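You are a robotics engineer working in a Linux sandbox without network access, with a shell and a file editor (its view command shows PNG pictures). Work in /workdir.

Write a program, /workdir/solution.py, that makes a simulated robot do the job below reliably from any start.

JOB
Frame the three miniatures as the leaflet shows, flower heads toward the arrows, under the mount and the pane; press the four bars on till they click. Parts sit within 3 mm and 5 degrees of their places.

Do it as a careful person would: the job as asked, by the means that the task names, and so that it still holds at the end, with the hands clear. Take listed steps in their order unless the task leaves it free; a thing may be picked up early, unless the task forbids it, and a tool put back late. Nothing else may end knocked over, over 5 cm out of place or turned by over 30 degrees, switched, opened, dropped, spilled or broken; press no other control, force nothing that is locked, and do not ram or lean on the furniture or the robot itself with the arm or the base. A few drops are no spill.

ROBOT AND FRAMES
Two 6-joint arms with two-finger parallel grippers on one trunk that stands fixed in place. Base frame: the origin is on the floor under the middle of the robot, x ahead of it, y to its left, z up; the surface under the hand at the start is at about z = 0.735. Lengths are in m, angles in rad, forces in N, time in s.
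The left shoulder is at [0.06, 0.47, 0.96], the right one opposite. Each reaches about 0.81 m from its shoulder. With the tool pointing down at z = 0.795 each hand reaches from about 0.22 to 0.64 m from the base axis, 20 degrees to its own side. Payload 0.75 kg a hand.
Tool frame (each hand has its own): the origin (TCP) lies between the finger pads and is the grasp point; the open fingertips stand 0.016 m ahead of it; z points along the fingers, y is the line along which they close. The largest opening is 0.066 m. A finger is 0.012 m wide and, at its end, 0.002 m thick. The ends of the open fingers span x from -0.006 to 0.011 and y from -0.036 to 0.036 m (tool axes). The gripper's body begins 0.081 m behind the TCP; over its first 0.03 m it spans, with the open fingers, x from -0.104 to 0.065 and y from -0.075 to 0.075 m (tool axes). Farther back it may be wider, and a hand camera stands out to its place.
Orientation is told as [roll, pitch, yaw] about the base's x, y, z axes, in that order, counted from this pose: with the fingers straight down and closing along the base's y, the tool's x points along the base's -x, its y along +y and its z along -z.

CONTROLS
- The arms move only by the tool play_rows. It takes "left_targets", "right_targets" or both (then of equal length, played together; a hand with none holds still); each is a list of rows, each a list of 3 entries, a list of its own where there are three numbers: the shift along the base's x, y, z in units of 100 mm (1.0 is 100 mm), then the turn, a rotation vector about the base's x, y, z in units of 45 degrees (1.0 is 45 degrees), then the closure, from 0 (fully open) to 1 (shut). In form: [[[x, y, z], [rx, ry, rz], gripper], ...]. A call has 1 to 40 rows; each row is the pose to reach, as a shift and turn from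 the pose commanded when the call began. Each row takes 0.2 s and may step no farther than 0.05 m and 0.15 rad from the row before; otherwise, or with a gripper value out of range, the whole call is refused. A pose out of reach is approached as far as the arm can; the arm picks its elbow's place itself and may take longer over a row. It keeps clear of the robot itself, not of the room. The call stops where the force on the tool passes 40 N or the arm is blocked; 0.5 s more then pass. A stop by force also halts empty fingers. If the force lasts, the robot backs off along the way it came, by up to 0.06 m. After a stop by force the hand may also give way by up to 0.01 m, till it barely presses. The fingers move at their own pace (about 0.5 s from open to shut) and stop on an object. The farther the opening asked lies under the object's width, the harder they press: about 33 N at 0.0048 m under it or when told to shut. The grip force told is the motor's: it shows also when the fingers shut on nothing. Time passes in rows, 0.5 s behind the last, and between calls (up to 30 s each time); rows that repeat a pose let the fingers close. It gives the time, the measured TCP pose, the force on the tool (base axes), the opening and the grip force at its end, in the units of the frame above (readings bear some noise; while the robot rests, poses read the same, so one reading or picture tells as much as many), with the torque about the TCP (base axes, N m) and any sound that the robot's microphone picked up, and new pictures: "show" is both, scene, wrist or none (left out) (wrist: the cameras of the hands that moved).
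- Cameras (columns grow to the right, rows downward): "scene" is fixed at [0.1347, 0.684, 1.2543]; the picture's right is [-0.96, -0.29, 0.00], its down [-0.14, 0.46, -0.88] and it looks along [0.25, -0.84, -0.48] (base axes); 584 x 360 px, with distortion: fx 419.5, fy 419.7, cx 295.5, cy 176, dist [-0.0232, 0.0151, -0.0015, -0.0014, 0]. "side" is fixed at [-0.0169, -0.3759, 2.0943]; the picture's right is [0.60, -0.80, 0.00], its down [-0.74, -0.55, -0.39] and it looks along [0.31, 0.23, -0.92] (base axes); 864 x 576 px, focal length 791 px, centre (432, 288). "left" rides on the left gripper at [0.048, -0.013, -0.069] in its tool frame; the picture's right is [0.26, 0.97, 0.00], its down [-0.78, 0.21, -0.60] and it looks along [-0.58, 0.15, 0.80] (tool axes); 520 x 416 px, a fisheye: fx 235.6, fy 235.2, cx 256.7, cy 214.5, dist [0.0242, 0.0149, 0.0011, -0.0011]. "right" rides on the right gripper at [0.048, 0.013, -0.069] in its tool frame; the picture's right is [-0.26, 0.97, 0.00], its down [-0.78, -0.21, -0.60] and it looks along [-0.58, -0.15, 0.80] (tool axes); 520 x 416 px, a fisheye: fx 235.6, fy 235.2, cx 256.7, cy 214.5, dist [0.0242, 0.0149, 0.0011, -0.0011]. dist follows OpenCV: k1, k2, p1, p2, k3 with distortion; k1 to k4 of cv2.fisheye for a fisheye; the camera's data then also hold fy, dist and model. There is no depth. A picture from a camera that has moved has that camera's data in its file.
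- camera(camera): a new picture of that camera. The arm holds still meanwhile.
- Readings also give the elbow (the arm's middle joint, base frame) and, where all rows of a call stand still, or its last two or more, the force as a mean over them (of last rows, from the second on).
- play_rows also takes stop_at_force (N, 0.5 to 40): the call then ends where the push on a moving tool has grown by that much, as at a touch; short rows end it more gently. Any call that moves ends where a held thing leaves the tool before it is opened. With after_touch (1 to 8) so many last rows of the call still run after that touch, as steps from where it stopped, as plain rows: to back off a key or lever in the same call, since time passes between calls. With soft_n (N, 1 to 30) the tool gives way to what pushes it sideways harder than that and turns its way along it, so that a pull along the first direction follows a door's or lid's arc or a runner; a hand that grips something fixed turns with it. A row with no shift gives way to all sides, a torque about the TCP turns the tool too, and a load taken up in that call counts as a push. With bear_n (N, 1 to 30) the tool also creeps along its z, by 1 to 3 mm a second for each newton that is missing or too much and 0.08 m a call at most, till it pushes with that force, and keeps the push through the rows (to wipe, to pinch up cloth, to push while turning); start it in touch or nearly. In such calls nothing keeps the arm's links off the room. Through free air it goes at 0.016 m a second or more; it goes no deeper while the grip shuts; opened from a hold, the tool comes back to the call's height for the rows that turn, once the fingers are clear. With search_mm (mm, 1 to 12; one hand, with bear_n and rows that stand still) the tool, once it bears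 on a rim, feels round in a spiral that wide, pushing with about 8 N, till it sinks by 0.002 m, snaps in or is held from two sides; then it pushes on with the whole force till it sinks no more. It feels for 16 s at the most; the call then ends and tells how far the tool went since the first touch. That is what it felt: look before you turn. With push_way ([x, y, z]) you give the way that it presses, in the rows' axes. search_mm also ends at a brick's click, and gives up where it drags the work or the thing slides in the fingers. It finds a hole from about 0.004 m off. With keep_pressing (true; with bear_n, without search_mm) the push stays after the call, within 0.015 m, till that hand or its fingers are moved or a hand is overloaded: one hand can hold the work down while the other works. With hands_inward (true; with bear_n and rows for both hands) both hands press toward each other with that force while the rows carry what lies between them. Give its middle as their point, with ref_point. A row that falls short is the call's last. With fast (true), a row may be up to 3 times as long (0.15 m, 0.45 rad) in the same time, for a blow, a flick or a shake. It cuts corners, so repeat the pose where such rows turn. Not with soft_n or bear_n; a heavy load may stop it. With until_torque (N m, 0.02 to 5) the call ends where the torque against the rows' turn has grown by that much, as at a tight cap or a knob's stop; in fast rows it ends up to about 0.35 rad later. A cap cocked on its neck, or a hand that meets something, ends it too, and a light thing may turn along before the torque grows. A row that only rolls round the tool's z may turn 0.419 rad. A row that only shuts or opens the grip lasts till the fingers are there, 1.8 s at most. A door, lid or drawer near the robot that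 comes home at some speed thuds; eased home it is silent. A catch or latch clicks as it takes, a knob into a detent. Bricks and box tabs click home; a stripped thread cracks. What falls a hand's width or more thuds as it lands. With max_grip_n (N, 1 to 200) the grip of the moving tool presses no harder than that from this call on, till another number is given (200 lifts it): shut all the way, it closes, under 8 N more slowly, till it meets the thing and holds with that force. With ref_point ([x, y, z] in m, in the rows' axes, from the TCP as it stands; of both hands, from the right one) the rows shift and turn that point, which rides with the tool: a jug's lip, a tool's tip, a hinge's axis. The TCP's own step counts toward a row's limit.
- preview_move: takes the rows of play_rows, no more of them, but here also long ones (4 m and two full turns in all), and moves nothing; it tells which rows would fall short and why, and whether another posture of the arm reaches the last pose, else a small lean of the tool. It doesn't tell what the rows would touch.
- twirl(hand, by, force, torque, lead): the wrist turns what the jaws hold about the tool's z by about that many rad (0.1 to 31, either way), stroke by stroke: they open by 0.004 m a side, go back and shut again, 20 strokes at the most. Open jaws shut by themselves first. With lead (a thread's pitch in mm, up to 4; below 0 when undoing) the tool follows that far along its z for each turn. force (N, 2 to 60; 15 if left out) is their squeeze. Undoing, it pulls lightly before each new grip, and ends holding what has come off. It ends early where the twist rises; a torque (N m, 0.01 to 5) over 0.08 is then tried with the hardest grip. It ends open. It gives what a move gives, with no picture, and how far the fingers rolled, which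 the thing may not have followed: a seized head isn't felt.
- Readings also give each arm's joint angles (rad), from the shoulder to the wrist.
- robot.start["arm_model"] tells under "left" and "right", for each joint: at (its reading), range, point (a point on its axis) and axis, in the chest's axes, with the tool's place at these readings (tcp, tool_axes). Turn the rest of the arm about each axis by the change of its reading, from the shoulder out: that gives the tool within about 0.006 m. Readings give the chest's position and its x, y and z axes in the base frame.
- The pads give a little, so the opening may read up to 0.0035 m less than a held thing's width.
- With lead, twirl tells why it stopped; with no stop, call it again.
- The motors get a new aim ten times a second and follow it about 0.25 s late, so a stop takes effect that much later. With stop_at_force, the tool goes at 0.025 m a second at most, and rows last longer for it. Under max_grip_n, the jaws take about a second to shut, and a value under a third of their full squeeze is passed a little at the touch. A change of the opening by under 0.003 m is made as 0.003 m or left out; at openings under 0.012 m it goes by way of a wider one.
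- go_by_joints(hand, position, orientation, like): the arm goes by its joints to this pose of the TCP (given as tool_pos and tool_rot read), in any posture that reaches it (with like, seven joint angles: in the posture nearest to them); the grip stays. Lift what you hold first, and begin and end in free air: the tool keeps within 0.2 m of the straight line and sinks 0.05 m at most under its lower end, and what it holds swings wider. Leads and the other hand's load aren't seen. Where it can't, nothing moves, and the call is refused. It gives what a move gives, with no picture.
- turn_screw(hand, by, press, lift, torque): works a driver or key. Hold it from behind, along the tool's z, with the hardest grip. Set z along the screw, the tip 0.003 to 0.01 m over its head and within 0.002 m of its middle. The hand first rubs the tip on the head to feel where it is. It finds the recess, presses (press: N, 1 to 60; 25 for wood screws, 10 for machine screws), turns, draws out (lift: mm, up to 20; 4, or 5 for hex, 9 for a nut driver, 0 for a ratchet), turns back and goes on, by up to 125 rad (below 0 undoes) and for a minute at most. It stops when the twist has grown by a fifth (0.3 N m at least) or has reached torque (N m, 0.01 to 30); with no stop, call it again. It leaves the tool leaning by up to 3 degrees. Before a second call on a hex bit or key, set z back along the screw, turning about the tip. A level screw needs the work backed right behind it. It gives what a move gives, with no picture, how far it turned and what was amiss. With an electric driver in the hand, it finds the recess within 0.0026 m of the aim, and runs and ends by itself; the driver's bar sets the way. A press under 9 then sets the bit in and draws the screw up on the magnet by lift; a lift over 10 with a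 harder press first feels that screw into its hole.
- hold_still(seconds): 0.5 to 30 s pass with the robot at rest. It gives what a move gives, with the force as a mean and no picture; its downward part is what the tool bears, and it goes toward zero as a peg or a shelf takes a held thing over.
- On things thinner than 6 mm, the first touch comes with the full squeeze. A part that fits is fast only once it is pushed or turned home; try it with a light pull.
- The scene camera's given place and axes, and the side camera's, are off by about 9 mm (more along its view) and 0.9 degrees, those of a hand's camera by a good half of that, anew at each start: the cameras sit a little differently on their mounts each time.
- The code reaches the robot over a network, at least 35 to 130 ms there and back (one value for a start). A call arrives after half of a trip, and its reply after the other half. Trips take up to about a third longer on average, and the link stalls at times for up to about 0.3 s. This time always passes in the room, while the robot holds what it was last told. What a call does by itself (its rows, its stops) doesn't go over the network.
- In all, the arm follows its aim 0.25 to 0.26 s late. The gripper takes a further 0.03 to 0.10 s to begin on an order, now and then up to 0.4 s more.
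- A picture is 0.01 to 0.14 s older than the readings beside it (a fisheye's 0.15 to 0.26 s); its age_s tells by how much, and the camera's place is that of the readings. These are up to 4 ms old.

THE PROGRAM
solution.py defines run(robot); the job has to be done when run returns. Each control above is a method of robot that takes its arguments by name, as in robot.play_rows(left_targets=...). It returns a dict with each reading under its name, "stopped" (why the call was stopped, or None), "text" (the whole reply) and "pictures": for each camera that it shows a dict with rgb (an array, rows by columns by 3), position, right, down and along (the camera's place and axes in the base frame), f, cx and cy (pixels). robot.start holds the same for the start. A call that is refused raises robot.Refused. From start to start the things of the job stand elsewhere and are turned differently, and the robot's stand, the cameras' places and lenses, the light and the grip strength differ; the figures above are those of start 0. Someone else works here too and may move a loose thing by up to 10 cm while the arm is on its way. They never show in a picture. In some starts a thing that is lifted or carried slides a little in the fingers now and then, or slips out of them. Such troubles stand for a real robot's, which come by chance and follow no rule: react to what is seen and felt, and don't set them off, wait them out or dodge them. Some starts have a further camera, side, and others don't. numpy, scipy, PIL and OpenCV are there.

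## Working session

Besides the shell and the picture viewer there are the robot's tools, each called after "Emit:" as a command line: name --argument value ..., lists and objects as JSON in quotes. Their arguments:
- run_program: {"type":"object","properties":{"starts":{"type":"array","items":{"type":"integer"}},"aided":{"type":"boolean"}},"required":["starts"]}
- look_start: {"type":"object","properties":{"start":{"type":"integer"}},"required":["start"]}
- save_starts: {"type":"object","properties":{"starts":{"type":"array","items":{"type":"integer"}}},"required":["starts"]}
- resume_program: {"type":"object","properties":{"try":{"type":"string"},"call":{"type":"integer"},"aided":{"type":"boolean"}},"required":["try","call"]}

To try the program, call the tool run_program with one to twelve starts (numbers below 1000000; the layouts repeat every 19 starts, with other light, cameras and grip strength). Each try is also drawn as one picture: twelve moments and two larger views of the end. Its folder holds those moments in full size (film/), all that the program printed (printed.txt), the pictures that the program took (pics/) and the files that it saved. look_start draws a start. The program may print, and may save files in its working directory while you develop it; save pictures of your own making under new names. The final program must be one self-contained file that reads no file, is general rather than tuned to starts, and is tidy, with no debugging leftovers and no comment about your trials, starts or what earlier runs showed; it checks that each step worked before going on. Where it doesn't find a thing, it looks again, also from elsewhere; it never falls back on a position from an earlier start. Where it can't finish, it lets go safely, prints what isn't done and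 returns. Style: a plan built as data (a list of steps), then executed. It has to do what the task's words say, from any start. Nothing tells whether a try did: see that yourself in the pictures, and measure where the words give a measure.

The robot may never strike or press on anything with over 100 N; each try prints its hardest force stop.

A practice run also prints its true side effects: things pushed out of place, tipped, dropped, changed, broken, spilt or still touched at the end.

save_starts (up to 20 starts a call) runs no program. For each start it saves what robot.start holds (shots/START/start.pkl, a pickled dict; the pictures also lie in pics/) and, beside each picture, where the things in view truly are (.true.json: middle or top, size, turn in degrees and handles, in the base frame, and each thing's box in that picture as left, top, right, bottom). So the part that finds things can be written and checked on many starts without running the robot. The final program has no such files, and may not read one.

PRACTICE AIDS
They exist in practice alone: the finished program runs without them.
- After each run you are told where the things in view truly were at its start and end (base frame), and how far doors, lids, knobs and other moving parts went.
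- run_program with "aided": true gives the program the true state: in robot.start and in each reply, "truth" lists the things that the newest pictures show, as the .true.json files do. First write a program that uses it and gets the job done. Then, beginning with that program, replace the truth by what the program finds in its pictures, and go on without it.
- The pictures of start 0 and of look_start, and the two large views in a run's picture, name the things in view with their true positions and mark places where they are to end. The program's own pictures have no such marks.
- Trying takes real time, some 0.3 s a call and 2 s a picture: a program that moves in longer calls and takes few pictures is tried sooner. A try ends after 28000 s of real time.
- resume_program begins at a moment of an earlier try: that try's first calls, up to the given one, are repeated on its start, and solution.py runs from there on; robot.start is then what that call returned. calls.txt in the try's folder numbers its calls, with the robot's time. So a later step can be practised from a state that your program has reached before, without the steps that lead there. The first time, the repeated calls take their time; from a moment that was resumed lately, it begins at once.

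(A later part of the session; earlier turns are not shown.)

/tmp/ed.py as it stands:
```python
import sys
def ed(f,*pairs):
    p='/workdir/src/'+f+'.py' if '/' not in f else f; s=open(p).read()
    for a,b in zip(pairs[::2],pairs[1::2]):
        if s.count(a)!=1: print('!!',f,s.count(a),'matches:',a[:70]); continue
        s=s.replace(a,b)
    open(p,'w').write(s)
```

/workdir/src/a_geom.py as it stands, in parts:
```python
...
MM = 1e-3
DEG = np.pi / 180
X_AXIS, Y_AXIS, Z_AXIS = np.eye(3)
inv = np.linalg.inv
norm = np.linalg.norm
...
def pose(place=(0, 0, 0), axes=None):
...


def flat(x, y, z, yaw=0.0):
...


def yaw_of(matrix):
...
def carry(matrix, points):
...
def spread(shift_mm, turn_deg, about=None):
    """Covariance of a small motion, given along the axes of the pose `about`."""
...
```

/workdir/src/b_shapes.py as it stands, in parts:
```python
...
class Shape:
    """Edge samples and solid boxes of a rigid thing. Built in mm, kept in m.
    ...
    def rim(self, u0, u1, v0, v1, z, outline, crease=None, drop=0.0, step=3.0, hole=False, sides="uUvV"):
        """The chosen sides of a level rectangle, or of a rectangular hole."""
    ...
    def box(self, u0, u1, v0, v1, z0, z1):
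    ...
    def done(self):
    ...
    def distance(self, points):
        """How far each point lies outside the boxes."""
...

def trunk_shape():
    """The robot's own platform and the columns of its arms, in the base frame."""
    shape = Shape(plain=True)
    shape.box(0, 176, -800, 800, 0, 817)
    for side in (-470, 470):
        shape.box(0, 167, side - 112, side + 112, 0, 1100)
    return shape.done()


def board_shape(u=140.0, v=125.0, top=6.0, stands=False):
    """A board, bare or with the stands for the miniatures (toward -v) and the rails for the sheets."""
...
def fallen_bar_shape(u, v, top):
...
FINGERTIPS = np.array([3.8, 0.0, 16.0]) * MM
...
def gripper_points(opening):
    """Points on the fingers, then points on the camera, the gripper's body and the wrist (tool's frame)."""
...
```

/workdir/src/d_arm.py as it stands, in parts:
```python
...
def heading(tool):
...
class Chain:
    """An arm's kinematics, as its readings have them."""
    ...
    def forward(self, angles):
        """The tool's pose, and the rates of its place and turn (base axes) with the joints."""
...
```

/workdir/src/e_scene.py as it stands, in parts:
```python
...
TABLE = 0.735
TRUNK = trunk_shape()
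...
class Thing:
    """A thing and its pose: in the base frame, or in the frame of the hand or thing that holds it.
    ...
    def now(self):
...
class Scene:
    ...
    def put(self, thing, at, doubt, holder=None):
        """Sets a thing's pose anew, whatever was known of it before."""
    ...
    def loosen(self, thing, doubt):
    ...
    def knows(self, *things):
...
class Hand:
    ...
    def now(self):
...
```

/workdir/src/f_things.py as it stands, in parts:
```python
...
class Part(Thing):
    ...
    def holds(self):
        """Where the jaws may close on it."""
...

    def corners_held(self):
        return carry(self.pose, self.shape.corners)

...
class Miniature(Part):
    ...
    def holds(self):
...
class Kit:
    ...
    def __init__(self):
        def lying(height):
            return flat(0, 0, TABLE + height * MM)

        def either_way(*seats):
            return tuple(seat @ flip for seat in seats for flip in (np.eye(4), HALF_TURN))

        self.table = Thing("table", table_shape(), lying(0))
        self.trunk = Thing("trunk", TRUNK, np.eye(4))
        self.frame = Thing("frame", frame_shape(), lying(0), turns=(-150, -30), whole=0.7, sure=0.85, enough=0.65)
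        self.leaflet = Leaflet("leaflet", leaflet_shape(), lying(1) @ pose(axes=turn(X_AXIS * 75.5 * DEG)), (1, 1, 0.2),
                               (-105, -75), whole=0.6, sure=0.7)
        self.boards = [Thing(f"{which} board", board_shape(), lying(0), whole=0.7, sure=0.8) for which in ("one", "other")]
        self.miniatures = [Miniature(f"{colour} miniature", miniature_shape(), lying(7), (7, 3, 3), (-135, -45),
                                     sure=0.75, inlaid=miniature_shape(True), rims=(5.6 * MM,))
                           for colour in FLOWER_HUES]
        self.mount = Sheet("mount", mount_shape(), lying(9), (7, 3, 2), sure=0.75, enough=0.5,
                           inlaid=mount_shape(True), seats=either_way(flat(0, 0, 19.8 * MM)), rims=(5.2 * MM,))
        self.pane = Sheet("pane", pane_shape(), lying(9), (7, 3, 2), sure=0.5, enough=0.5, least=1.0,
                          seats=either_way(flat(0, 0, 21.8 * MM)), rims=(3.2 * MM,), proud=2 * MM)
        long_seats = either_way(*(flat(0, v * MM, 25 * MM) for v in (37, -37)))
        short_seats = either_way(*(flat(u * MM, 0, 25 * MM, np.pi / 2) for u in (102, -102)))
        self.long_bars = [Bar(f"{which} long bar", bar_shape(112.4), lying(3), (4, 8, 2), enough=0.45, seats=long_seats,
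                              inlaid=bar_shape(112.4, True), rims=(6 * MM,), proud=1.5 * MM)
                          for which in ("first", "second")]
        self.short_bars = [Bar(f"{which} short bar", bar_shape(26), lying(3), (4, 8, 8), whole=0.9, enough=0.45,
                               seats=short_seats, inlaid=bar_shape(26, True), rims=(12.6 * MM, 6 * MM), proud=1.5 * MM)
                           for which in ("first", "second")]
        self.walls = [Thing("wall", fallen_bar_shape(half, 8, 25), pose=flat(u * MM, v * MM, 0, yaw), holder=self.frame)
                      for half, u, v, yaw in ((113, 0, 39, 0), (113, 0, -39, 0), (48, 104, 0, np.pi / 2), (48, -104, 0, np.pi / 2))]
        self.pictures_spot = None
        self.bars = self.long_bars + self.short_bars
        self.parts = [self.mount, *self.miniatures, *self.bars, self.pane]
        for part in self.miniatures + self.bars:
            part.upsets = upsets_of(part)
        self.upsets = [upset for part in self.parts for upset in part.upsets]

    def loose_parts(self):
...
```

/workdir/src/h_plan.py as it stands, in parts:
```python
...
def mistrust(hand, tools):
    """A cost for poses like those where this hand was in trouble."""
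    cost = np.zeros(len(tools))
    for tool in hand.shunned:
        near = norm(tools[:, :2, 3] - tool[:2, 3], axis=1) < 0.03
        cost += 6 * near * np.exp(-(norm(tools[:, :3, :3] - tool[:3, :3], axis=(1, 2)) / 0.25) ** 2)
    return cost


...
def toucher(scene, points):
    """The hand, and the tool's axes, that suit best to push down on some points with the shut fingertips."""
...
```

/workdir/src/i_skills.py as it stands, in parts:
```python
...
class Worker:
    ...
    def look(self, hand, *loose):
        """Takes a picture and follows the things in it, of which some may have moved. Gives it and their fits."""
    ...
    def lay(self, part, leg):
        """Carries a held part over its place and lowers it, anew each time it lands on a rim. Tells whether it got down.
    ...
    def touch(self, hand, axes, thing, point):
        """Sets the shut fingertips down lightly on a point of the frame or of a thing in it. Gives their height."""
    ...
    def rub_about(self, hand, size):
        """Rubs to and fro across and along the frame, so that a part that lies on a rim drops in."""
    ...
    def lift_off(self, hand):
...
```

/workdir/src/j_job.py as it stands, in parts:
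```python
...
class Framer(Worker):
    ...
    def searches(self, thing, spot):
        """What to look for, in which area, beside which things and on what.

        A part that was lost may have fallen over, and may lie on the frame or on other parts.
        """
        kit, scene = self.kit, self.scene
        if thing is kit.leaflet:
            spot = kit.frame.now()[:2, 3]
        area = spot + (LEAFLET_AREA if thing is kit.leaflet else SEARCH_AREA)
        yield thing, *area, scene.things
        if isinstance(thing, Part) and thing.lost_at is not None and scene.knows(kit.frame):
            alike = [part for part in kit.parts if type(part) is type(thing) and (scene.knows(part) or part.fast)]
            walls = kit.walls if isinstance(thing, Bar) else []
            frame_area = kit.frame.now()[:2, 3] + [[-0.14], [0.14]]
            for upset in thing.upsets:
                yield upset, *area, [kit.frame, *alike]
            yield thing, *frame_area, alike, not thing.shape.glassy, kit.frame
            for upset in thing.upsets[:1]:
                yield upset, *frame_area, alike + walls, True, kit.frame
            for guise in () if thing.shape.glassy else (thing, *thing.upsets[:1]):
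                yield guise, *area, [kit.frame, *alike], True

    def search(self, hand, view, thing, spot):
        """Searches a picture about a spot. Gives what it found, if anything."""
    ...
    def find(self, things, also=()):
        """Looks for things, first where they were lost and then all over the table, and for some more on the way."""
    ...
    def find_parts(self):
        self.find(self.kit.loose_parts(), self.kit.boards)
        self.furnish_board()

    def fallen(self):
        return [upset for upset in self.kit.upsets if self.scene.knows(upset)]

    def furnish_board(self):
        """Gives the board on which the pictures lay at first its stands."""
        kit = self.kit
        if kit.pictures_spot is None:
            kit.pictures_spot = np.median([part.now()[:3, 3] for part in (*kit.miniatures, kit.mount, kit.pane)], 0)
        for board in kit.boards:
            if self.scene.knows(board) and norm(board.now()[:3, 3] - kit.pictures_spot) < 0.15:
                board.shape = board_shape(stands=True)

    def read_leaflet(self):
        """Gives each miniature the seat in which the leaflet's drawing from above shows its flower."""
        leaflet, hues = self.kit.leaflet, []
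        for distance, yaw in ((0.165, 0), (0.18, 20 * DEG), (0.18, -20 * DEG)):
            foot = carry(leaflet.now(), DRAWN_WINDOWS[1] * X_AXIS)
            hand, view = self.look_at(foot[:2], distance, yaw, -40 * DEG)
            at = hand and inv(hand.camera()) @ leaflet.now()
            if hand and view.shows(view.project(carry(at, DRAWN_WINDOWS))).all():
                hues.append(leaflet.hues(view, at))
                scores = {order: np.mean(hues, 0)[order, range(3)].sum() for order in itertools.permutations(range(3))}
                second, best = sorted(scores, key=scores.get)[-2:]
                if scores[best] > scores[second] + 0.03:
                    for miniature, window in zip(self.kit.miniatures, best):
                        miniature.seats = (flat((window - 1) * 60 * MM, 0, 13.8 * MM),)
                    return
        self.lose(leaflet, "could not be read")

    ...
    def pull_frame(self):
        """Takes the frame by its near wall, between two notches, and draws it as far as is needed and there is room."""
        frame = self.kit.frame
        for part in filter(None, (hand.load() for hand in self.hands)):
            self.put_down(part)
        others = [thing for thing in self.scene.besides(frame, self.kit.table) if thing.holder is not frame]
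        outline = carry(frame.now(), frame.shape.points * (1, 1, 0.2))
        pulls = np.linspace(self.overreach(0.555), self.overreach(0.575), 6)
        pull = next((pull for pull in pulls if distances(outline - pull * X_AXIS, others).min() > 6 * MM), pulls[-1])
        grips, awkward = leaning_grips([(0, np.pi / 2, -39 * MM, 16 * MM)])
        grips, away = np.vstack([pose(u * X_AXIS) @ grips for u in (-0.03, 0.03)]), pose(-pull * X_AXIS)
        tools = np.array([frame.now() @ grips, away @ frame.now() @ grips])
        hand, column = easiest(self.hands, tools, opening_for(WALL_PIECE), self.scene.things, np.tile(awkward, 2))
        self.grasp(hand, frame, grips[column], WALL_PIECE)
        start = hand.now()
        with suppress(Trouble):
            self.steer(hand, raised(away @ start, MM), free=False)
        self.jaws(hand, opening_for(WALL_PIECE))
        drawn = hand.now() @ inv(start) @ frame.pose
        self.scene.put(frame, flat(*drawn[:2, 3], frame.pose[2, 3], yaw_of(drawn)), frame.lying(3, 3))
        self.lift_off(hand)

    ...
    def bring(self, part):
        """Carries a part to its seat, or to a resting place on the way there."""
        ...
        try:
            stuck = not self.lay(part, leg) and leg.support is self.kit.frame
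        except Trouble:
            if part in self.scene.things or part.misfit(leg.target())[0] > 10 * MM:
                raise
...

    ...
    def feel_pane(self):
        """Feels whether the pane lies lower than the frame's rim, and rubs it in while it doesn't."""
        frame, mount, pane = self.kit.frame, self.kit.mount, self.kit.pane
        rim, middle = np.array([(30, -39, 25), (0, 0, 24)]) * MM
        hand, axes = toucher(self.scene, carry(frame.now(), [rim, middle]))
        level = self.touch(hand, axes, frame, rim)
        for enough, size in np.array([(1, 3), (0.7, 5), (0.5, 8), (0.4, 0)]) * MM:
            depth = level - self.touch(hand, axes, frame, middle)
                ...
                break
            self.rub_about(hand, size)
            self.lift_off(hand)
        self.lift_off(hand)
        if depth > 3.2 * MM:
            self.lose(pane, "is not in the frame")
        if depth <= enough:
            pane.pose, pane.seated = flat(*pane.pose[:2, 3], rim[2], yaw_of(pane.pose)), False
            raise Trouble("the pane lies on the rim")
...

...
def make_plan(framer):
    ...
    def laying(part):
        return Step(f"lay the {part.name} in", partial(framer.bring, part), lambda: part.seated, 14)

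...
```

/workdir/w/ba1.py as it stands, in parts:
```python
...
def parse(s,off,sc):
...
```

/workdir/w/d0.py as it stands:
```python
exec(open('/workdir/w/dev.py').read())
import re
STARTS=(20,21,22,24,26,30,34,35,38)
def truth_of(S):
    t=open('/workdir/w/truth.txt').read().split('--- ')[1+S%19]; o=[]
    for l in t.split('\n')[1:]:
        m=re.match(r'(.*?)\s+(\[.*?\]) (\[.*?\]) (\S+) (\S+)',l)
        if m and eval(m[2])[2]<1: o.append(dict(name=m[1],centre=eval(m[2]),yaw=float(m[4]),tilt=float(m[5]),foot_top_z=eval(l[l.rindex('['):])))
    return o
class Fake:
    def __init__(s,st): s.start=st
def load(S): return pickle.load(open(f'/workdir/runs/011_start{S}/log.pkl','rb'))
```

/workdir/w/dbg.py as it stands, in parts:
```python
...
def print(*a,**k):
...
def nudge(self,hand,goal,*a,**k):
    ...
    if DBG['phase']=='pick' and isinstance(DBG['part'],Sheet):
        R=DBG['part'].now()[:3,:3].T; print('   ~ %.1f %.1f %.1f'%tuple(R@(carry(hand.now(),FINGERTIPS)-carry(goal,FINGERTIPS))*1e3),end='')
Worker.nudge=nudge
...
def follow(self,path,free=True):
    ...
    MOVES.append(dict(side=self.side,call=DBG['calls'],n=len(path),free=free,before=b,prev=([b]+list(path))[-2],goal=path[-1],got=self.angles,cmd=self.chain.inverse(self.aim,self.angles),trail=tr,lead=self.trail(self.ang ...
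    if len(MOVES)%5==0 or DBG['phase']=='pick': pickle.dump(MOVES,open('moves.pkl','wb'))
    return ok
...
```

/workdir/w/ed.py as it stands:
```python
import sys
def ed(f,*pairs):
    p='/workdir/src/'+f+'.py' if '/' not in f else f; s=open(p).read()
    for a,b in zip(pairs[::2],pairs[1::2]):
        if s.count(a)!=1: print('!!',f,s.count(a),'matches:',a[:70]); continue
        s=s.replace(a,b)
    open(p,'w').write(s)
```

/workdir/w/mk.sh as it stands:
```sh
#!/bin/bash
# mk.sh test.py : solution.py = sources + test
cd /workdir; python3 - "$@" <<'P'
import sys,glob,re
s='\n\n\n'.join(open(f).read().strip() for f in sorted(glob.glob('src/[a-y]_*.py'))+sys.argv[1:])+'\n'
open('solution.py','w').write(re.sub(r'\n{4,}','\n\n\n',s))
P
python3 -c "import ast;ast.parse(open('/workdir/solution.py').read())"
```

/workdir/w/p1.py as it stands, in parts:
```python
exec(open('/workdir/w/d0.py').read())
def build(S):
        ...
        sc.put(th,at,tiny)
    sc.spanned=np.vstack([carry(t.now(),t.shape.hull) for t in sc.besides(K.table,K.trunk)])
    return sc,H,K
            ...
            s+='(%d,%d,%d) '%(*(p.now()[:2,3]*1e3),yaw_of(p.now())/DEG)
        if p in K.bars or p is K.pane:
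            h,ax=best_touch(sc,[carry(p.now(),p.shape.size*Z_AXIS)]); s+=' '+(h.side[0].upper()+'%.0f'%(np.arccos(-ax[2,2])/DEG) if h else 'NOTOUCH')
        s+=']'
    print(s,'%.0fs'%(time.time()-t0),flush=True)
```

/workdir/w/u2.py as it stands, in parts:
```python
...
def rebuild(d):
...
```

View /workdir/w/a.png

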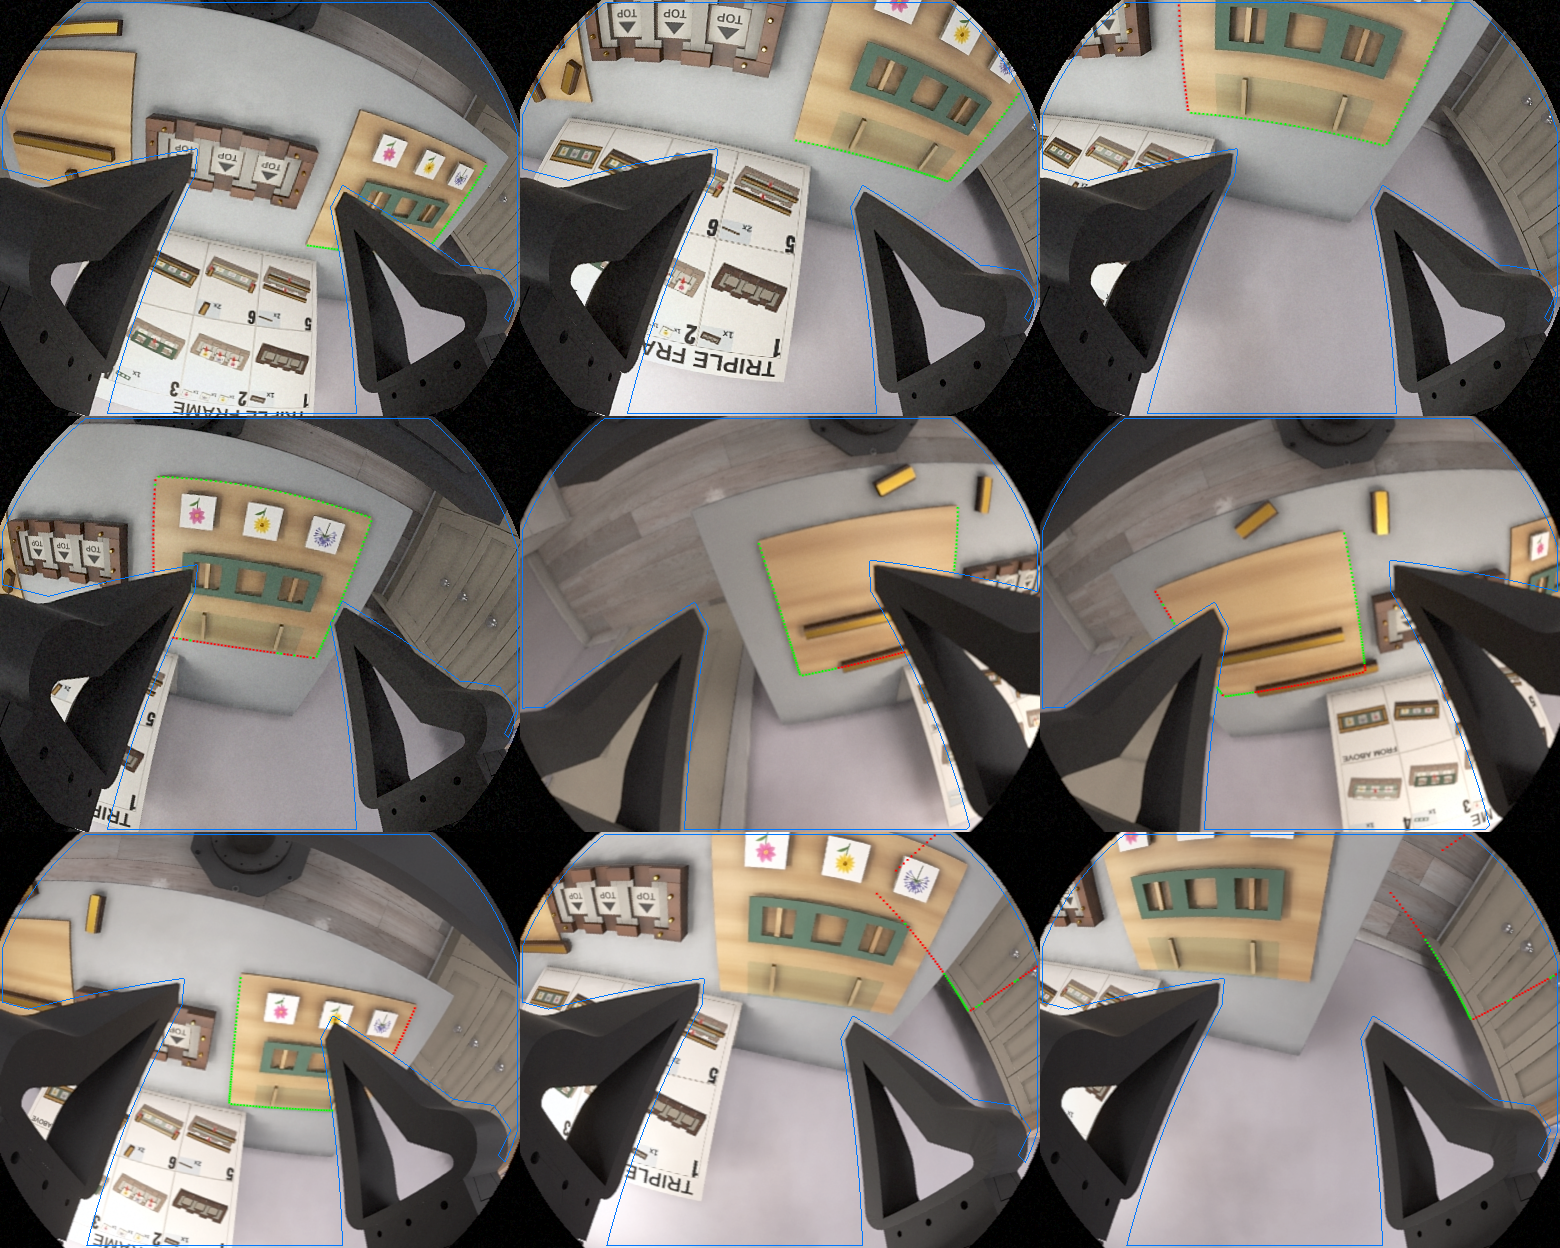

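```bash
cd /workdir/w; cat > y3.py <<'E'
exec(open('/workdir/w/d0.py').read())
import os
st=pickle.load(open('/workdir/shots/0/start.pkl','rb')); C={s:Chain(st,s) for s in('left','right')}
G=np.vstack(gripper_points(.032))
rows=[]
for f in sorted(glob.glob('/workdir/runs/02[0-6]_*/moves.pkl')):
    try: M=pickle.load(open(f,'rb'))
    except Exception: continue
    log=open(f.replace('moves.pkl','log.txt')).read()
    body={int(m[1]):m[2] for m in re.finditer(r'>> c(\d+) .*robot\'s body; short by (\S+)',log)}
    for m in M:
        if 'lead' not in m: continue
        c=C[m['side']]; t=c.forward(m['goal'])[0]
        if t[0,3]>.34: continue
        tc=c.forward(m['goal']+m['lead'])[0]
        d0=TRUNK.distance(carry(t,G)); d1=TRUNK.distance(carry(tc,G)); k=d1.argmin()
        if m['call'] in body or d1.min()<.03: rows.append((d1.min()*1e3,d0.min()*1e3,body.get(m['call'],'ok'),f.split('/')[3],m['side'],(G[k]*1e3).round(),(carry(tc,G[k])*1e3).round(),(tc[:3,3]*1e3).round(),round(heading(tc)/DEG),round(np.arcsin(tc[2,0])/DEG)))
rows.sort(key=lambda r:r[0])
last=None
for r in rows:
    key=(r[2],r[3],tuple(r[5]),r[8]//10)
    if r[2]!='ok' or (key!=last and r[0]<22): print('%.1f %.1f'%r[:2],*r[2:])
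    last=key
E
export OMP_NUM_THREADS=1 OPENBLAS_NUM_THREADS=1; python3 y3.py 2>&1 | cut -c1-200 | head -70; cd ../runs; grep -o "[a-z]*W:[0-9]*/0\.[56][0-9][^ ]*" 02[4-6]*/log.txt | head -40
```

```text
7.1 5.9 ok 026_start119 right [ 65.  75. -81.] [ 174. -360.  925.] [ 247. -305.  836.] 87 4
9.4 9.1 ok 025_start110 right [-20.  42. -36.] [185.  55. 820.] [230.  46. 784.] 105 0
10.5 8.6 0.005 025_start104 right [-20. -42. -36.] [ 187. -189.  802.] [ 225. -215.  766.] -148 -2
10.7 8.0 0.015 026_start122 right [-104.  -75.  -81.] [ 181. -399.  826.] [ 252. -282.  762.] -86 6
11.2 9.3 0.004 025_start110 right [-20.  42. -36.] [187.  59. 807.] [233.  50. 771.] 105 0
11.3 11.2 ok 026_start122 right [-104.  -75. -130.] [ 178. -404.  887.] [ 250. -280.  775.] -85 7
11.9 8.6 ok 025_start104 right [-20. -42. -36.] [ 188. -189.  819.] [ 226. -215.  783.] -148 -2
11.9 11.5 ok 026_start122 right [-104.  -75. -130.] [ 179. -404.  902.] [ 251. -279.  789.] -85 7
15.7 15.8 ok 025_start110 right [  0. -75. -81.] [ 180. -320.  832.] [ 258. -284.  762.] -74 9
16.2 14.7 ok 026_start119 right [ 65.  75. -81.] [ 183. -362.  886.] [ 249. -305.  792.] 87 4
16.7 13.9 ok 024_start15 right [ 65. -75. -81.] [ 168. -267.  834.] [ 269. -304.  765.] -73 0
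17.3 11.9 ok 025_start104 right [ 68.  33. -55.] [ 167. -214.  834.] [ 227. -215.  762.] 32 16
17.3 14.4 ok 024_start15 right [ 65. -75. -81.] [ 167. -267.  834.] [ 269. -304.  765.] -73 0
17.4 15.8 ok 026_start119 right [ 65.  75. -81.] [ 184. -362.  886.] [ 251. -306.  792.] 87 4
17.4 12.0 ok 025_start104 right [ 68.  33. -55.] [ 167. -214.  834.] [ 227. -216.  762.] 32 16
17.5 10.6 ok 025_start110 right [-16.  36. -24.] [192.  51. 825.] [231.  45. 801.] 105 1
17.5 14.7 ok 024_start15 right [ 65. -75. -81.] [ 168. -266.  835.] [ 269. -304.  766.] -73 -1
17.6 12.2 ok 025_start104 right [ 68.  33. -55.] [ 168. -214.  835.] [ 227. -216.  762.] 32 16
18.2 12.6 ok 025_start104 right [-16. -36. -24.] [ 194. -192.  822.] [ 226. -215.  797.] -148 -2
18.2 23.3 ok 026_start124 left [ 68. -33. -55.] [193. 321. 823.] [246. 354. 753.] 0 14
18.4 18.6 ok 025_start110 left [-20.  42. -36.] [194.  59. 805.] [238.  46. 768.] 99 -1
18.4 13.1 ok 025_start104 right [ 68.  33. -55.] [ 168. -215.  835.] [ 227. -216.  763.] 32 16
18.6 18.7 ok 025_start110 left [-20.  42. -36.] [195.  59. 805.] [238.  46. 768.] 99 -1
18.7 14.9 ok 025_start104 right [-104.   75.  -81.] [191. -92. 828.] [329. -35. 796.] 170 20
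19.0 19.0 ok 025_start110 left [-20.  42. -36.] [195.  59. 808.] [238.  46. 770.] 98 -1
19.4 17.4 ok 026_start122 right [-50. -75. -81.] [ 183. -347.  909.] [ 251. -283.  832.] -86 6
19.6 19.8 ok 025_start110 left [-20.  42. -36.] [195.  59. 823.] [238.  46. 785.] 99 -1
20.5 17.7 ok 023_start15 right [  0. -75. -81.] [ 193. -354.  829.] [ 266. -306.  762.] -73 17
20.7 18.7 0.006 025_start110 left [-20.  42. -36.] [197.  57. 803.] [241.  43. 767.] 98 0
20.8 18.0 ok 023_start15 right [  0. -75. -81.] [ 193. -355.  830.] [ 266. -307.  762.] -73 17
21.0 14.3 0.01 026_start122 right [ 65. -75. -81.] [ 163. -124.  838.] [ 247. -186.  764.] -86 -3
21.5 15.5 ok 025_start104 right [-104.   75.  -81.] [192. -91. 831.] [329. -35. 798.] 170 20
21.5 18.2 0.004 026_start122 right [ 65.  75. -81.] [ 183. -330.  837.] [ 251. -252.  762.] 94 -6
21.9 25.8 ok 026_start124 left [ 68. -33. -55.] [193. 321. 831.] [246. 354. 761.] 0 14
22.0 17.0 ok 024_start15 right [-104.  -75.  -81.] [ 197. -117.  824.] [237.  27. 800.] -75 25
22.4 18.8 0.004 025_start110 right [  0.  75. -81.] [ 182. -299.  839.] [ 259. -270.  765.] 107 -4
24.1 15.6 0.009 026_start122 right [ 65. -75. -81.] [163. -79. 841.] [ 246. -141.  766.] -86 -2
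27.4 21.0 0.007 026_start122 right [ 65.  75. -81.] [ 177. -211.  844.] [ 247. -137.  765.] 94 -2
024_start7/log.txt:fallesW:49/0.67x0.52(14.4mm,19.0d)
024_start7/log.txt:fallesW:35/0.65(6.0mm,7.7d)
024_start7/log.txt:fallesW:46/0.62x0.60(4.3mm,13.7d)
025_start109/log.txt:W:143/0.62x0.78
026_start122/log.txt:paneW:91/0.57(4.1mm,0.1d)
026_start122/log.txt:paneW:89/0.55(5.4mm,1.2d)
```

```bash
cd /workdir/runs; python3 - <<'E'
import re,glob
for f in sorted(glob.glob('02[0-6]_*/log.txt')):
    t=open(f).read()
    r=re.findall(r'== touch frame \[ *(\S+) .*?\n(?:.*\n){0,6}?   tips .*? z (\S+)',t)
    if r: print(f[:-8],' '.join(('|' if a!='0.' else '')+b for a,b in r))
E
```

```text
021_start87 |24.55 23.38
021_start94 |26.06 24.55
025_start104 |24.75 24.21
025_start109 |25.47 25.14 23.59
025_start110 |26.02 24.62
025_start80 |26.29 25.15
025_start96 |24.67 23.32
025_start99 |26.23 24.95
026_start114 |24.70 23.01
026_start116 |24.10 23.67 23.04
026_start117 |25.21 24.18
026_start119 |24.06 24.24 22.78
026_start120 |25.78 24.13
026_start122 |27.74 28.09 27.98 25.29
026_start124 |23.83 22.66
026_start125 |24.78 23.35
026_start126 |24.39 23.37
026_start127 |26.28 24.72
026_start130 |26.27 24.48
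026_start131 |24.22 23.10
```

```bash
cd /workdir; rm -rf w/old7; cp -r src w/old7; cd w; python3 - <<'E'
from ed import ed
ed('b_shapes','''def trunk_shape():''','''def room_wall_shape():
    shape = Shape(plain=True)
    shape.box(-2000, 2000, 0, 500, -2000, 2000)
    return shape.done()


def trunk_shape():''')
ed('f_things',
'''        self.trunk = Thing("trunk", TRUNK, np.eye(4))
''','''        self.trunk = Thing("trunk", TRUNK, np.eye(4))
        self.room_wall = Thing("wall", room_wall_shape(), pose(0.15 * Y_AXIS))
''',
'whole=0.7, sure=0.85, enough=0.65)','whole=0.7, sure=0.7, enough=0.65)',
'whole=0.7, sure=0.8) for which','whole=0.5, sure=0.8) for which',
'''        self.walls = [Thing("wall", fallen_bar_shape(half, 8, 25), pose=flat(u * MM, v * MM, 0, yaw), holder=self.frame)
                      for half, u, v, yaw in ((113, 0, 39, 0), (113, 0, -39, 0), (48, 104, 0, np.pi / 2), (48, -104, 0, np.pi / 2))]
''','''        self.frame_sides = [
            Thing("side", fallen_bar_shape(half, 8, 25), pose=flat(way * u * MM, way * v * MM, 0, yaw), holder=self.frame)
            for half, u, v, yaw in ((113, 0, 39, 0), (48, 104, 0, np.pi / 2)) for way in (-1, 1)]
''',
'''    def corners_held(self):
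''','''    def held_too_deep(self):
        """Whether the fingertips reach so far below it that they would come down first."""
        return carry(inv(self.pose), FINGERTIPS)[2] < min(0, *(tips for *_, tips in self.holds())) - 2.5 * MM

    def corners_held(self):
''')
ed('h_plan','''        near = norm(tools[:, :2, 3] - tool[:2, 3], axis=1) < 0.03
''','''        near = (abs(tools[:, :2, 3] - tool[:2, 3]) < (0.03, 0.1)).all(1)
''')
ed('j_job',
'''            walls = kit.walls if isinstance(thing, Bar) else []
''','''            sides = kit.frame_sides if isinstance(thing, Bar) else []
''','alike + walls','alike + sides',
'''        self.find(self.kit.loose_parts(), self.kit.boards)
        self.furnish_board()

    def fallen(self):
        return [upset for upset in self.kit.upsets if self.scene.knows(upset)]

    def furnish_board(self):
        """Gives the board on which the pictures lay at first its stands."""
        kit = self.kit
        if kit.pictures_spot is None:
            kit.pictures_spot = np.median([part.now()[:3, 3] for part in (*kit.miniatures, kit.mount, kit.pane)], 0)
        for board in kit.boards:
            if self.scene.knows(board) and norm(board.now()[:3, 3] - kit.pictures_spot) < 0.15:
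                board.shape = board_shape(stands=True)
''','''        """Finds the loose parts and, the first time, the boards; the one on which the pictures lie has stands."""
        kit = self.kit
        self.find(kit.loose_parts(), kit.boards)
        if kit.pictures_spot is None:
            kit.pictures_spot = np.median([part.now()[:3, 3] for part in (*kit.miniatures, kit.mount, kit.pane)], 0)
            with suppress(Trouble):
                self.find(kit.boards)
        for board in kit.boards:
            if self.scene.knows(board) and norm(board.now()[:3, 3] - kit.pictures_spot) < 0.15:
                board.shape = board_shape(stands=True)

    def fallen(self):
        return [upset for upset in self.kit.upsets if self.scene.knows(upset)]
''',
'''            with suppress(Trouble):
                self.find(self.kit.boards)
            self.furnish_board()
''','',
'''        """Gives each miniature the seat in which the leaflet's drawing from above shows its flower."""
        leaflet, hues = self.kit.leaflet, []
''','''        """Gives each miniature the seat in which the leaflet's drawing from above shows its flower.

        The leaflet stands at the back of the table, so the hands keep out of the room behind it from now on.
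        """
        leaflet, wall, hues = self.kit.leaflet, self.kit.room_wall, []
''',
'''                        miniature.seats = (flat((window - 1) * 60 * MM, 0, 13.8 * MM),)
''','''                        miniature.seats = (flat((window - 1) * 60 * MM, 0, 13.8 * MM),)
                    self.scene.put(wall, leaflet.now() @ inv(leaflet.rest) @ wall.rest, spread(0.01, 0.01))
''',
'''            stuck = not self.lay(part, leg) and leg.support is self.kit.frame
''','''            framed = leg.support is self.kit.frame
            stuck = (framed and part.held_too_deep()) or (not self.lay(part, leg) and framed)
''',
'''        """Feels whether the pane lies lower than the frame's rim, and rubs it in while it doesn't."""
''','''        """Feels whether the pane lies lower than the frame's rim, and rubs it in while it doesn't.

        The rim is felt on both sides, since a pane that lies askew may cover it on one.
        """
''',
'''        rim, middle = np.array([(30, -39, 25), (0, 0, 24)]) * MM
        hand, axes = toucher(self.scene, carry(frame.now(), [rim, middle]))
        level = self.touch(hand, axes, frame, rim)
''','''        *rims, middle = np.array([(30, -40, 25), (-30, 40, 25), (0, 0, 24)]) * MM
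        hand, axes = toucher(self.scene, carry(frame.now(), [*rims, middle]))
        levels = [self.touch(hand, axes, frame, rim) for rim in rims]
        level = min(np.mean(levels), min(levels) + 0.5 * MM)
''',
'''            self.rub_about(hand, size)
            self.lift_off(hand)
''','''            self.rub_about(hand, size)
            self.scene.loosen(mount, spread([1, 1, 0], [0, 0, 0.5]))
            self.lift_off(hand)
''',
'flat(*pane.pose[:2, 3], rim[2], yaw_of(pane.pose))','flat(*pane.pose[:2, 3], rims[0][2], yaw_of(pane.pose))',
'lambda: part.seated, 14)','lambda: part.seated, 18)')
E
sed -i 's/    sc.spanned=np.vstack(\[carry(t.now(),t.shape.hull) for t in sc.besides(K.table,K.trunk)\])/&\n    sc.put(K.room_wall,K.leaflet.now()@inv(K.leaflet.rest)@K.room_wall.rest,tiny)/' p1.py
python3 - <<'E'
s=open('p1.py').read()
a=s.index("        if p in K.bars or p is K.pane:"); b=s.index("        s+=']'")
s=s[:a]+"""        if p in K.bars or p is K.pane:
            pts=carry(K.frame.now(),np.array([(30,-40,25),(-30,40,25),(0,0,24)])*MM) if p is K.pane else [carry(p.now(),p.shape.size*Z_AXIS)]
            try: h,ax=toucher(sc,pts); s+=' '+h.side[0].upper()+'%.0f'%(np.arccos(-ax[2,2])/DEG)
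            except Trouble: s+=' NOTOUCH'
"""+s[b:]
open('p1.py','w').write(s)
E
export OMP_NUM_THREADS=1 OPENBLAS_NUM_THREADS=1; ls ../shots | tr '\n' ' '; (python3 p1.py 0 1 2 3 4 5 6 7 8 9 > p1a.txt 2>&1 &) ; python3 p1.py 10 11 12 13 14 15 16 17 18 > p1b.txt 2>&1; sleep 20; cat p1a.txt p1b.txt
```

```text
0 1 10 11 12 13 14 15 16 17 18 19 2 3 4 5 6 7 8 9 0: pimi[r4/25] pumi[l10/10(320,-19,-90) r0/0] yemi[l10/10(320,-19,90) r0/0] mo[l7/30] pa[l6/30 R10] filo[r2/5roll5 R0] selo[r0/5 R5] fish[r2/25 R0] sesh[r1/15 R10] 4s
1: pimi[l0/10] pumi[l2/20] yemi[l5/30] mo[l2/20] pa[l1/20 R15] filo[r0/5 R0] selo[r1/10 R10] fish[r0/0 R0] sesh[r6/30 L0] 3s
2: pimi[r1/20] pumi[l9/35] yemi[r7/30] mo[l5/30] pa[l4/30 R5] filo[r0/0 R0] selo[r0/0 R0] fish[r0/0 R0] sesh[r1/15 R10] 3s
3: pimi[r4/30] pumi[l12/5(402,57,-131) r2/25] yemi[l11/20(380,-39,-90) r0/5] mo[l14/5(399,97,-86) r4/25] pa[l16/15(399,97,-86) r4/25 R20] filo[r0/5 R0] selo[r2/15 R15] fish[r3/20 R0] sesh[r4/25 R20] 6s
4: pimi[l4/25] pumi[l8/30] yemi[l11/0(340,40,-90) r1/20] mo[l5/25] pa[l5/25 L25] filo[r1/10 R15] selo[r3/25 R25] fish[r0/10 R5] sesh[r11/0(340,-39,90) l1/20 L15] 4s
5: pimi[l2/20] pumi[l5/30] yemi[l10/0(280,0,90) r0/0] mo[l3/20] pa[l3/20 R10] filo[r4/5roll5 R0] selo[r0/5 R5] fish[r0/5 R0] sesh[r4/25 L10] 4s
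6: pimi[l15/10(400,20,-135) r5/30] pumi[l12/10(400,20,-135) r2/20] yemi[l11/15(400,-19,-135) r0/10] mo[l13/35] pa[l10/35 R20] filo[r0/10 R10] selo[r2/20 R20] fish[r0/0 R0] sesh[r15/20(380,-39,-90) l3/30 L20] 6s
7: pimi[l0/5] pumi[l1/10] yemi[l3/25] mo[l1/15] pa[l1/15 L10] filo[r3/25 L0] selo[r6/35 L15] fish[r2/25 R15] sesh[l0/0 L0] 3s
8: pimi[l0/0] pumi[l0/0] yemi[l1/10] mo[l0/0] pa[l0/0 L0] filo[r2/0 L0] selo[r3/20 L5] fish[r1/10 R5] sesh[r10/0(260,0,90) l0/0 L0] 4s
9: pimi[l0/0] pumi[l2/0] yemi[l2/5] mo[l0/0] pa[l0/0 L0] filo[r0/10 L0] selo[r1/10 L0] fish[l1/15 L0] sesh[r0/0 R0] 3s
10: pimi[l11/15(280,180,0) l0/0] pumi[l10/10(280,180,0) l0/0] yemi[l11/15(260,60,-135) l0/10] mo[l0/0] pa[l0/0 L0] filo[r1/0 L0] selo[r1/15 L0] fish[r8/20roll10 R0] sesh[r10/0(260,0,90) l0/0 L0] 26s
11: pimi[r6/30] pumi[l11/15(380,-19,-135) r0/10] yemi[l11/15(380,-19,-135) r0/5] mo[l16/10(424,114,-89) r6/25] pa[l20/20(424,114,-89) r5/30 R15] filo[r0/0 R0] selo[r0/10 R10] fish[r0/0 R0] sesh[r7/30 R20] 6s
12: pimi[l3/25] pumi[l8/30] yemi[l10/0(280,20,-90) r0/5] mo[l4/25] pa[l4/25 R15] filo[r0/0 R0] selo[r1/-5 R10] fish[r0/0 R0] sesh[r2/25 L15] 4s
13: pimi[l2/20] pumi[l5/30] yemi[l10/0(300,20,-90) r0/10] mo[l3/20] pa[l3/20 R25] filo[r1/15 R10] selo[r2/15 R20] fish[r0/0 R0] sesh[r11/0(300,-19,90) l1/10 L10] 4s
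14: pimi[l0/5] pumi[l1/15] yemi[l3/25] mo[l1/15] pa[l1/15 L10] filo[r2/20 L5] selo[r6/35 L15] fish[l0/0 L0] sesh[r2/20 R15] 3s
15: pimi[l0/0] pumi[l0/10] yemi[l2/25] mo[l0/10] pa[l0/10 L10] filo[r0/10 L5] selo[r4/15 L10] fish[l0/0 L0] sesh[r0/5 R0] 3s
16: pimi[l4/25] pumi[l9/35] yemi[l13/10(400,20,-90) r2/20] mo[l5/30] pa[l7/30 L30] filo[r1/15 R15] selo[r5/25 R25] fish[r0/10 R10] sesh[r12/10(400,-19,90) l2/20 L15] 4s
17: pimi[r2/20] pumi[l10/5(300,-19,90) r0/0] yemi[r7/30] mo[r9/30] pa[l8/35 R5] filo[r0/0 R0] selo[r0/5 R0] fish[r1/-5 R0] sesh[r2/20 R15] 3s
18: pimi[l1/10] pumi[l3/25] yemi[l7/30] mo[l2/15] pa[l2/15 L20] filo[r2/15 L15] selo[r7/20 L25] fish[l0/5 L0] sesh[r1/15 R10] 3s
```

```bash
cd /workdir/w; export OMP_NUM_THREADS=1 OPENBLAS_NUM_THREADS=1; grep -A13 -- "--- 10" truth.txt | cut -c1-100; sed 's/    sc.put(K.room_wall.*//' p1.py > p1n.py; python3 p1n.py 0 10; cat > y4.py <<'E'
from u2 import *
import re,os
sys.argv+=[]
for run in sorted(glob.glob('/workdir/runs/02[56]_*'))[int(sys.argv[1])::2]:
    run=run.split('/')[-1]; S=int(run.split('start')[1])%19
    t=open('/workdir/w/truth.txt').read().split('--- ')[1+S]
    tr={k:[np.array(eval(m))[:2] for m in re.findall(p+r'[^\[]*(\[.*?\])',t)] for k,p in(('frame','triple'),('board','board for'))}
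    log=open(f'/workdir/runs/{run}/log.txt').read(); last=int(re.findall(r' L(\d+) ',log[:log.index('== ')])[-1]); s=run+':'
    for n in range(1,last+1):
        d=look(run,n); tool=d['tool']; spot=(tool[:3,3]+tool[:3,2]*(TABLE-tool[2,3])/tool[2,2])[:2]
        for k in('frame','board'):
            dd=dict(d,things={a:b for a,b in d['things'].items() if k not in a and (k=='board' or a in('table','trunk'))})
            F,h,T=rebuild(dd); th=F.kit.frame if k=='frame' else F.kit.boards[0]
            g=F.search(h,d['view'],th,spot)
            if g:
                e=min(norm(g.now()[:2,3]-p) for p in tr[k]); s+=' %d%s%s'%(n,k[0]+('' if k=='frame' else 'LR'[int(g.now()[1,3]<0)]),'' if e<.025 else '!!%.0f'%(e*1e3))
    print(s,flush=True)
E
(timeout 550 python3 y4.py 0 > y4a.txt 2>&1 &); timeout 500 python3 y4.py 1 > y4b.txt 2>&1; cat y4a.txt y4b.txt
```

```text
--- 10
triple picture frame         [0.361, 0.064, 0.751] [0.225, 0.095, 0.031] -94.0 0 [0.735, 0.766] 
pink cosmos miniature        [0.23, 0.281, 0.749] [0.042, 0.042, 0.006] -96.0 0 [0.746, 0.752] 
purple agapanthus miniature  [0.247, 0.44, 0.749] [0.042, 0.042, 0.006] -96.0 0 [0.746, 0.752] 
yellow daisy miniature       [0.239, 0.36, 0.749] [0.042, 0.042, 0.006] -96.0 0 [0.746, 0.752] 
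green window mount           [0.323, 0.352, 0.75] [0.19, 0.06, 0.002] -96.0 0 [0.749, 0.751] 
clear pane                   [0.413, 0.342, 0.75] [0.19, 0.06, 0.002] -96.0 0 [0.749, 0.751] 
long frame bar               [0.519, -0.287, 0.745] [0.225, 0.021, 0.013] -63.0 3 [0.735, 0.755] 
long frame bar               [0.373, -0.238, 0.747] [0.225, 0.021, 0.013] -88.0 0 [0.741, 0.754] 
short frame bar              [0.459, 0.014, 0.741] [0.021, 0.052, 0.013] -16.0 0 [0.735, 0.748] 
short frame bar              [0.322, -0.175, 0.747] [0.021, 0.052, 0.013] -33.0 0 [0.741, 0.754] 
leaflet                      [0.559, 0.083, 0.882] [0.42, 0.121, 0.295] -90.0 0 [0.735, 1.03] 
board for pictures           [0.323, 0.352, 0.742] [0.28, 0.25, 0.014] -96.0 0 [0.735, 0.749] 
board for frame bars         [0.349, -0.239, 0.738] [0.28, 0.25, 0.006] -88.0 0 [0.735, 0.741] 
0: pimi[r4/25] pumi[l10/10(320,-19,-90) r0/0] yemi[l10/10(320,-19,90) r0/0] mo[l7/30] pa[l6/30 R10] filo[r2/5roll5 R0] selo[r0/5 R5] fish[r2/25 R0] sesh[r1/15 R10] 4s
10: pimi[l11/15(280,180,0) l0/0] pumi[l10/10(280,180,0) l0/0] yemi[l11/15(260,60,-135) l0/10] mo[l0/0] pa[l0/0 L0] filo[r1/15 L0] selo[r1/15 L0] fish[r8/20roll10 R0] sesh[r10/0(260,0,90) l0/0 L0] 21s
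025_start104: 2f 4f 9bR 10f 10bL 13bL 14f 19bR 20f 20bL 21bL 23bL
025_start110: 2f 2bR 4f 6bR 8bR 9bR 10f 10bL 11bL 13bL
025_start96: 1f 2f 4f 8bR 9f 10bL 11bL
026_start114: 1f 2f 2bL 4f 4bL 5f 6f 8bR 10bL
026_start117: 1f 2f 2bL 4f 4bL 5f 6f 6bR 7bR 8bR 10bL 11bL
026_start120: 2f 4f 5f 6f 6bR 7bR 8bR 9bR 10bL 11bL
026_start124: 1f 1bR!!30 2f 4f 8bR 9bR 10f 10bL 13bL
026_start126: 1f 2f 4f 5f 8bR 9bR 10bL
025_start109: 2f 2bR 6f 6bR 7bR 10bR 11f 12f 12bL 13bL
025_start80: 1f 2f 4f 5f 5bR 6f 6bR 8bR 9bR 10bL 11f 11bL
025_start99: 1f 2f 4f 5f 5bR 6f 6bR 8bR 9bR 10bL 11f 11bL
026_start116: 1f 2f 2bL 4f 4bL 5f 8bR 10bL
026_start119: 1f 2f 3f 6f 7f 8bR 10bR 11bR 12bL
026_start122: 2f 2bR 4f 5bR 8bR 9bR 10f 11f 13bL
026_start125: 2bL 4bL 5f 6f 6bR 7bR 8bR 10bL 11bL
026_start127: 2f 4f 5f 8bR 10bL 11f 11bL 13bL
026_start131: 1f 2f 2bL 3f 5f 5bL 6f 7f 7bR 9bR 11bL
```

```bash
cd /workdir; w/mk.sh; python3 - <<'E'
import ast,re,collections
s=open('solution.py').read(); t=ast.parse(s)
words=collections.Counter(re.findall(r'[A-Za-z_]\w*',s))
for n in ast.walk(t):
    names=[]
    if isinstance(n,(ast.FunctionDef,ast.ClassDef)): names=[n.name]
    elif isinstance(n,ast.Name) and isinstance(n.ctx,ast.Store): names=[n.id]
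    elif isinstance(n,ast.Attribute) and isinstance(n.ctx,ast.Store): names=[n.attr]
    elif isinstance(n,ast.alias): names=[n.asname or n.name]
    for k in names:
        if words[k]<2: print('unused',k,getattr(n,'lineno',0))
for f in ast.walk(t):
    if isinstance(f,ast.FunctionDef):
        loads={n.id for n in ast.walk(f) if isinstance(n,ast.Name) and isinstance(n.ctx,ast.Load)}
        for k in {n.id for n in ast.walk(f) if isinstance(n,ast.Name) and isinstance(n.ctx,ast.Store)}|{a.arg for a in f.args.args}:
            if k not in loads and k not in('_','self'): print('local unused',f.name,k)
for i,l in enumerate(s.split('\n'),1):
    if len(l)>120: print(i,len(l),l.strip()[:70])
print(len(s.split('\n')),len(s))
E
head -20 solution.py
```

```text
local unused scan score
local unused confirmed view
local unused confirmed view
local unused confirmed fit
578 123 return Fit(at, information, int(found), found / weight.sum(), (across[
785 123 return self.SAG * levers + ways * (self.FRICTION + self.FRICTION_BY_LE
1007 121 if thing not in (other, other.holder) and len(other.shape.points) and 
1191 122 deep = [((offset / 8) ** 2, yaw, offset * MM, 1.2 * MM) for yaw in (0,
1218 123 """The fingertips reach below it: below the pane only so far that it i
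1263 121 return fit.pose if (sides > 0.6).sum() >= 4 and logs.std(0).max() < 0.
1285 124 if not marked or goes_on or sides[4] < 0.55 or not view.shows(view.pro
1296 121 return kind(f"fallen {part.name}", shape, part.rest, part.slack, origi
1328 123 self.boards = [Thing(f"{which} board", board_shape(), lying(0), whole=
1345 122 Thing("side", fallen_bar_shape(half, 8, 25), pose=flat(way * u * MM, w
1414 126 return np.array([chain.forward(angles)[0] for angles in np.linspace(fi
1431 123 cost += (np.maximum(0.04 - hand.scene.inside((tools @ hand.load().pose
1520 122 for stand in part.stands if distances(carry(board.now() @ stand, part.
1545 128 return hindrance(tools, opening, things) + [strain(hand, hand.chain.wr
1562 125 rolled = np.array([effort(hands, poses[0] @ part.rolled(grips, roll), 
1596 127 lift = max(MM - lowest, 3 * MM - carry(tip @ grip, fingers)[:, 2].min(
1613 134 for _, column in itertools.islice(by_ease([hand], [tools, raised(tools
1795 121 """Carries a held part over its place and lowers it, anew each time it
1843 124 self.scene.put(part, leg.place @ flat(*at[:2, 3], 0, yaw_of(at)), spre
2073 121 goals = [(self.kit.frame, seat) for seat in part.seats if all(norm(sea
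2139 127 """Presses a bar on until it clicks. While it doesn't, its ends are ru
2192 121 Step("turn over what has fallen", lambda: framer.turn_over(framer.fall
2211 108601
import copy
import itertools
from contextlib import suppress
from dataclasses import dataclass, replace
from functools import partial
from typing import Callable

import cv2
import numpy as np
from scipy.linalg import block_diag
from scipy.ndimage import gaussian_filter1d
from scipy.spatial import ConvexHull
from scipy.spatial.transform import Rotation

MM = 1e-3
DEG = np.pi / 180
X_AXIS, Y_AXIS, Z_AXIS = np.eye(3)
inv = np.linalg.inv
norm = np.linalg.norm
```

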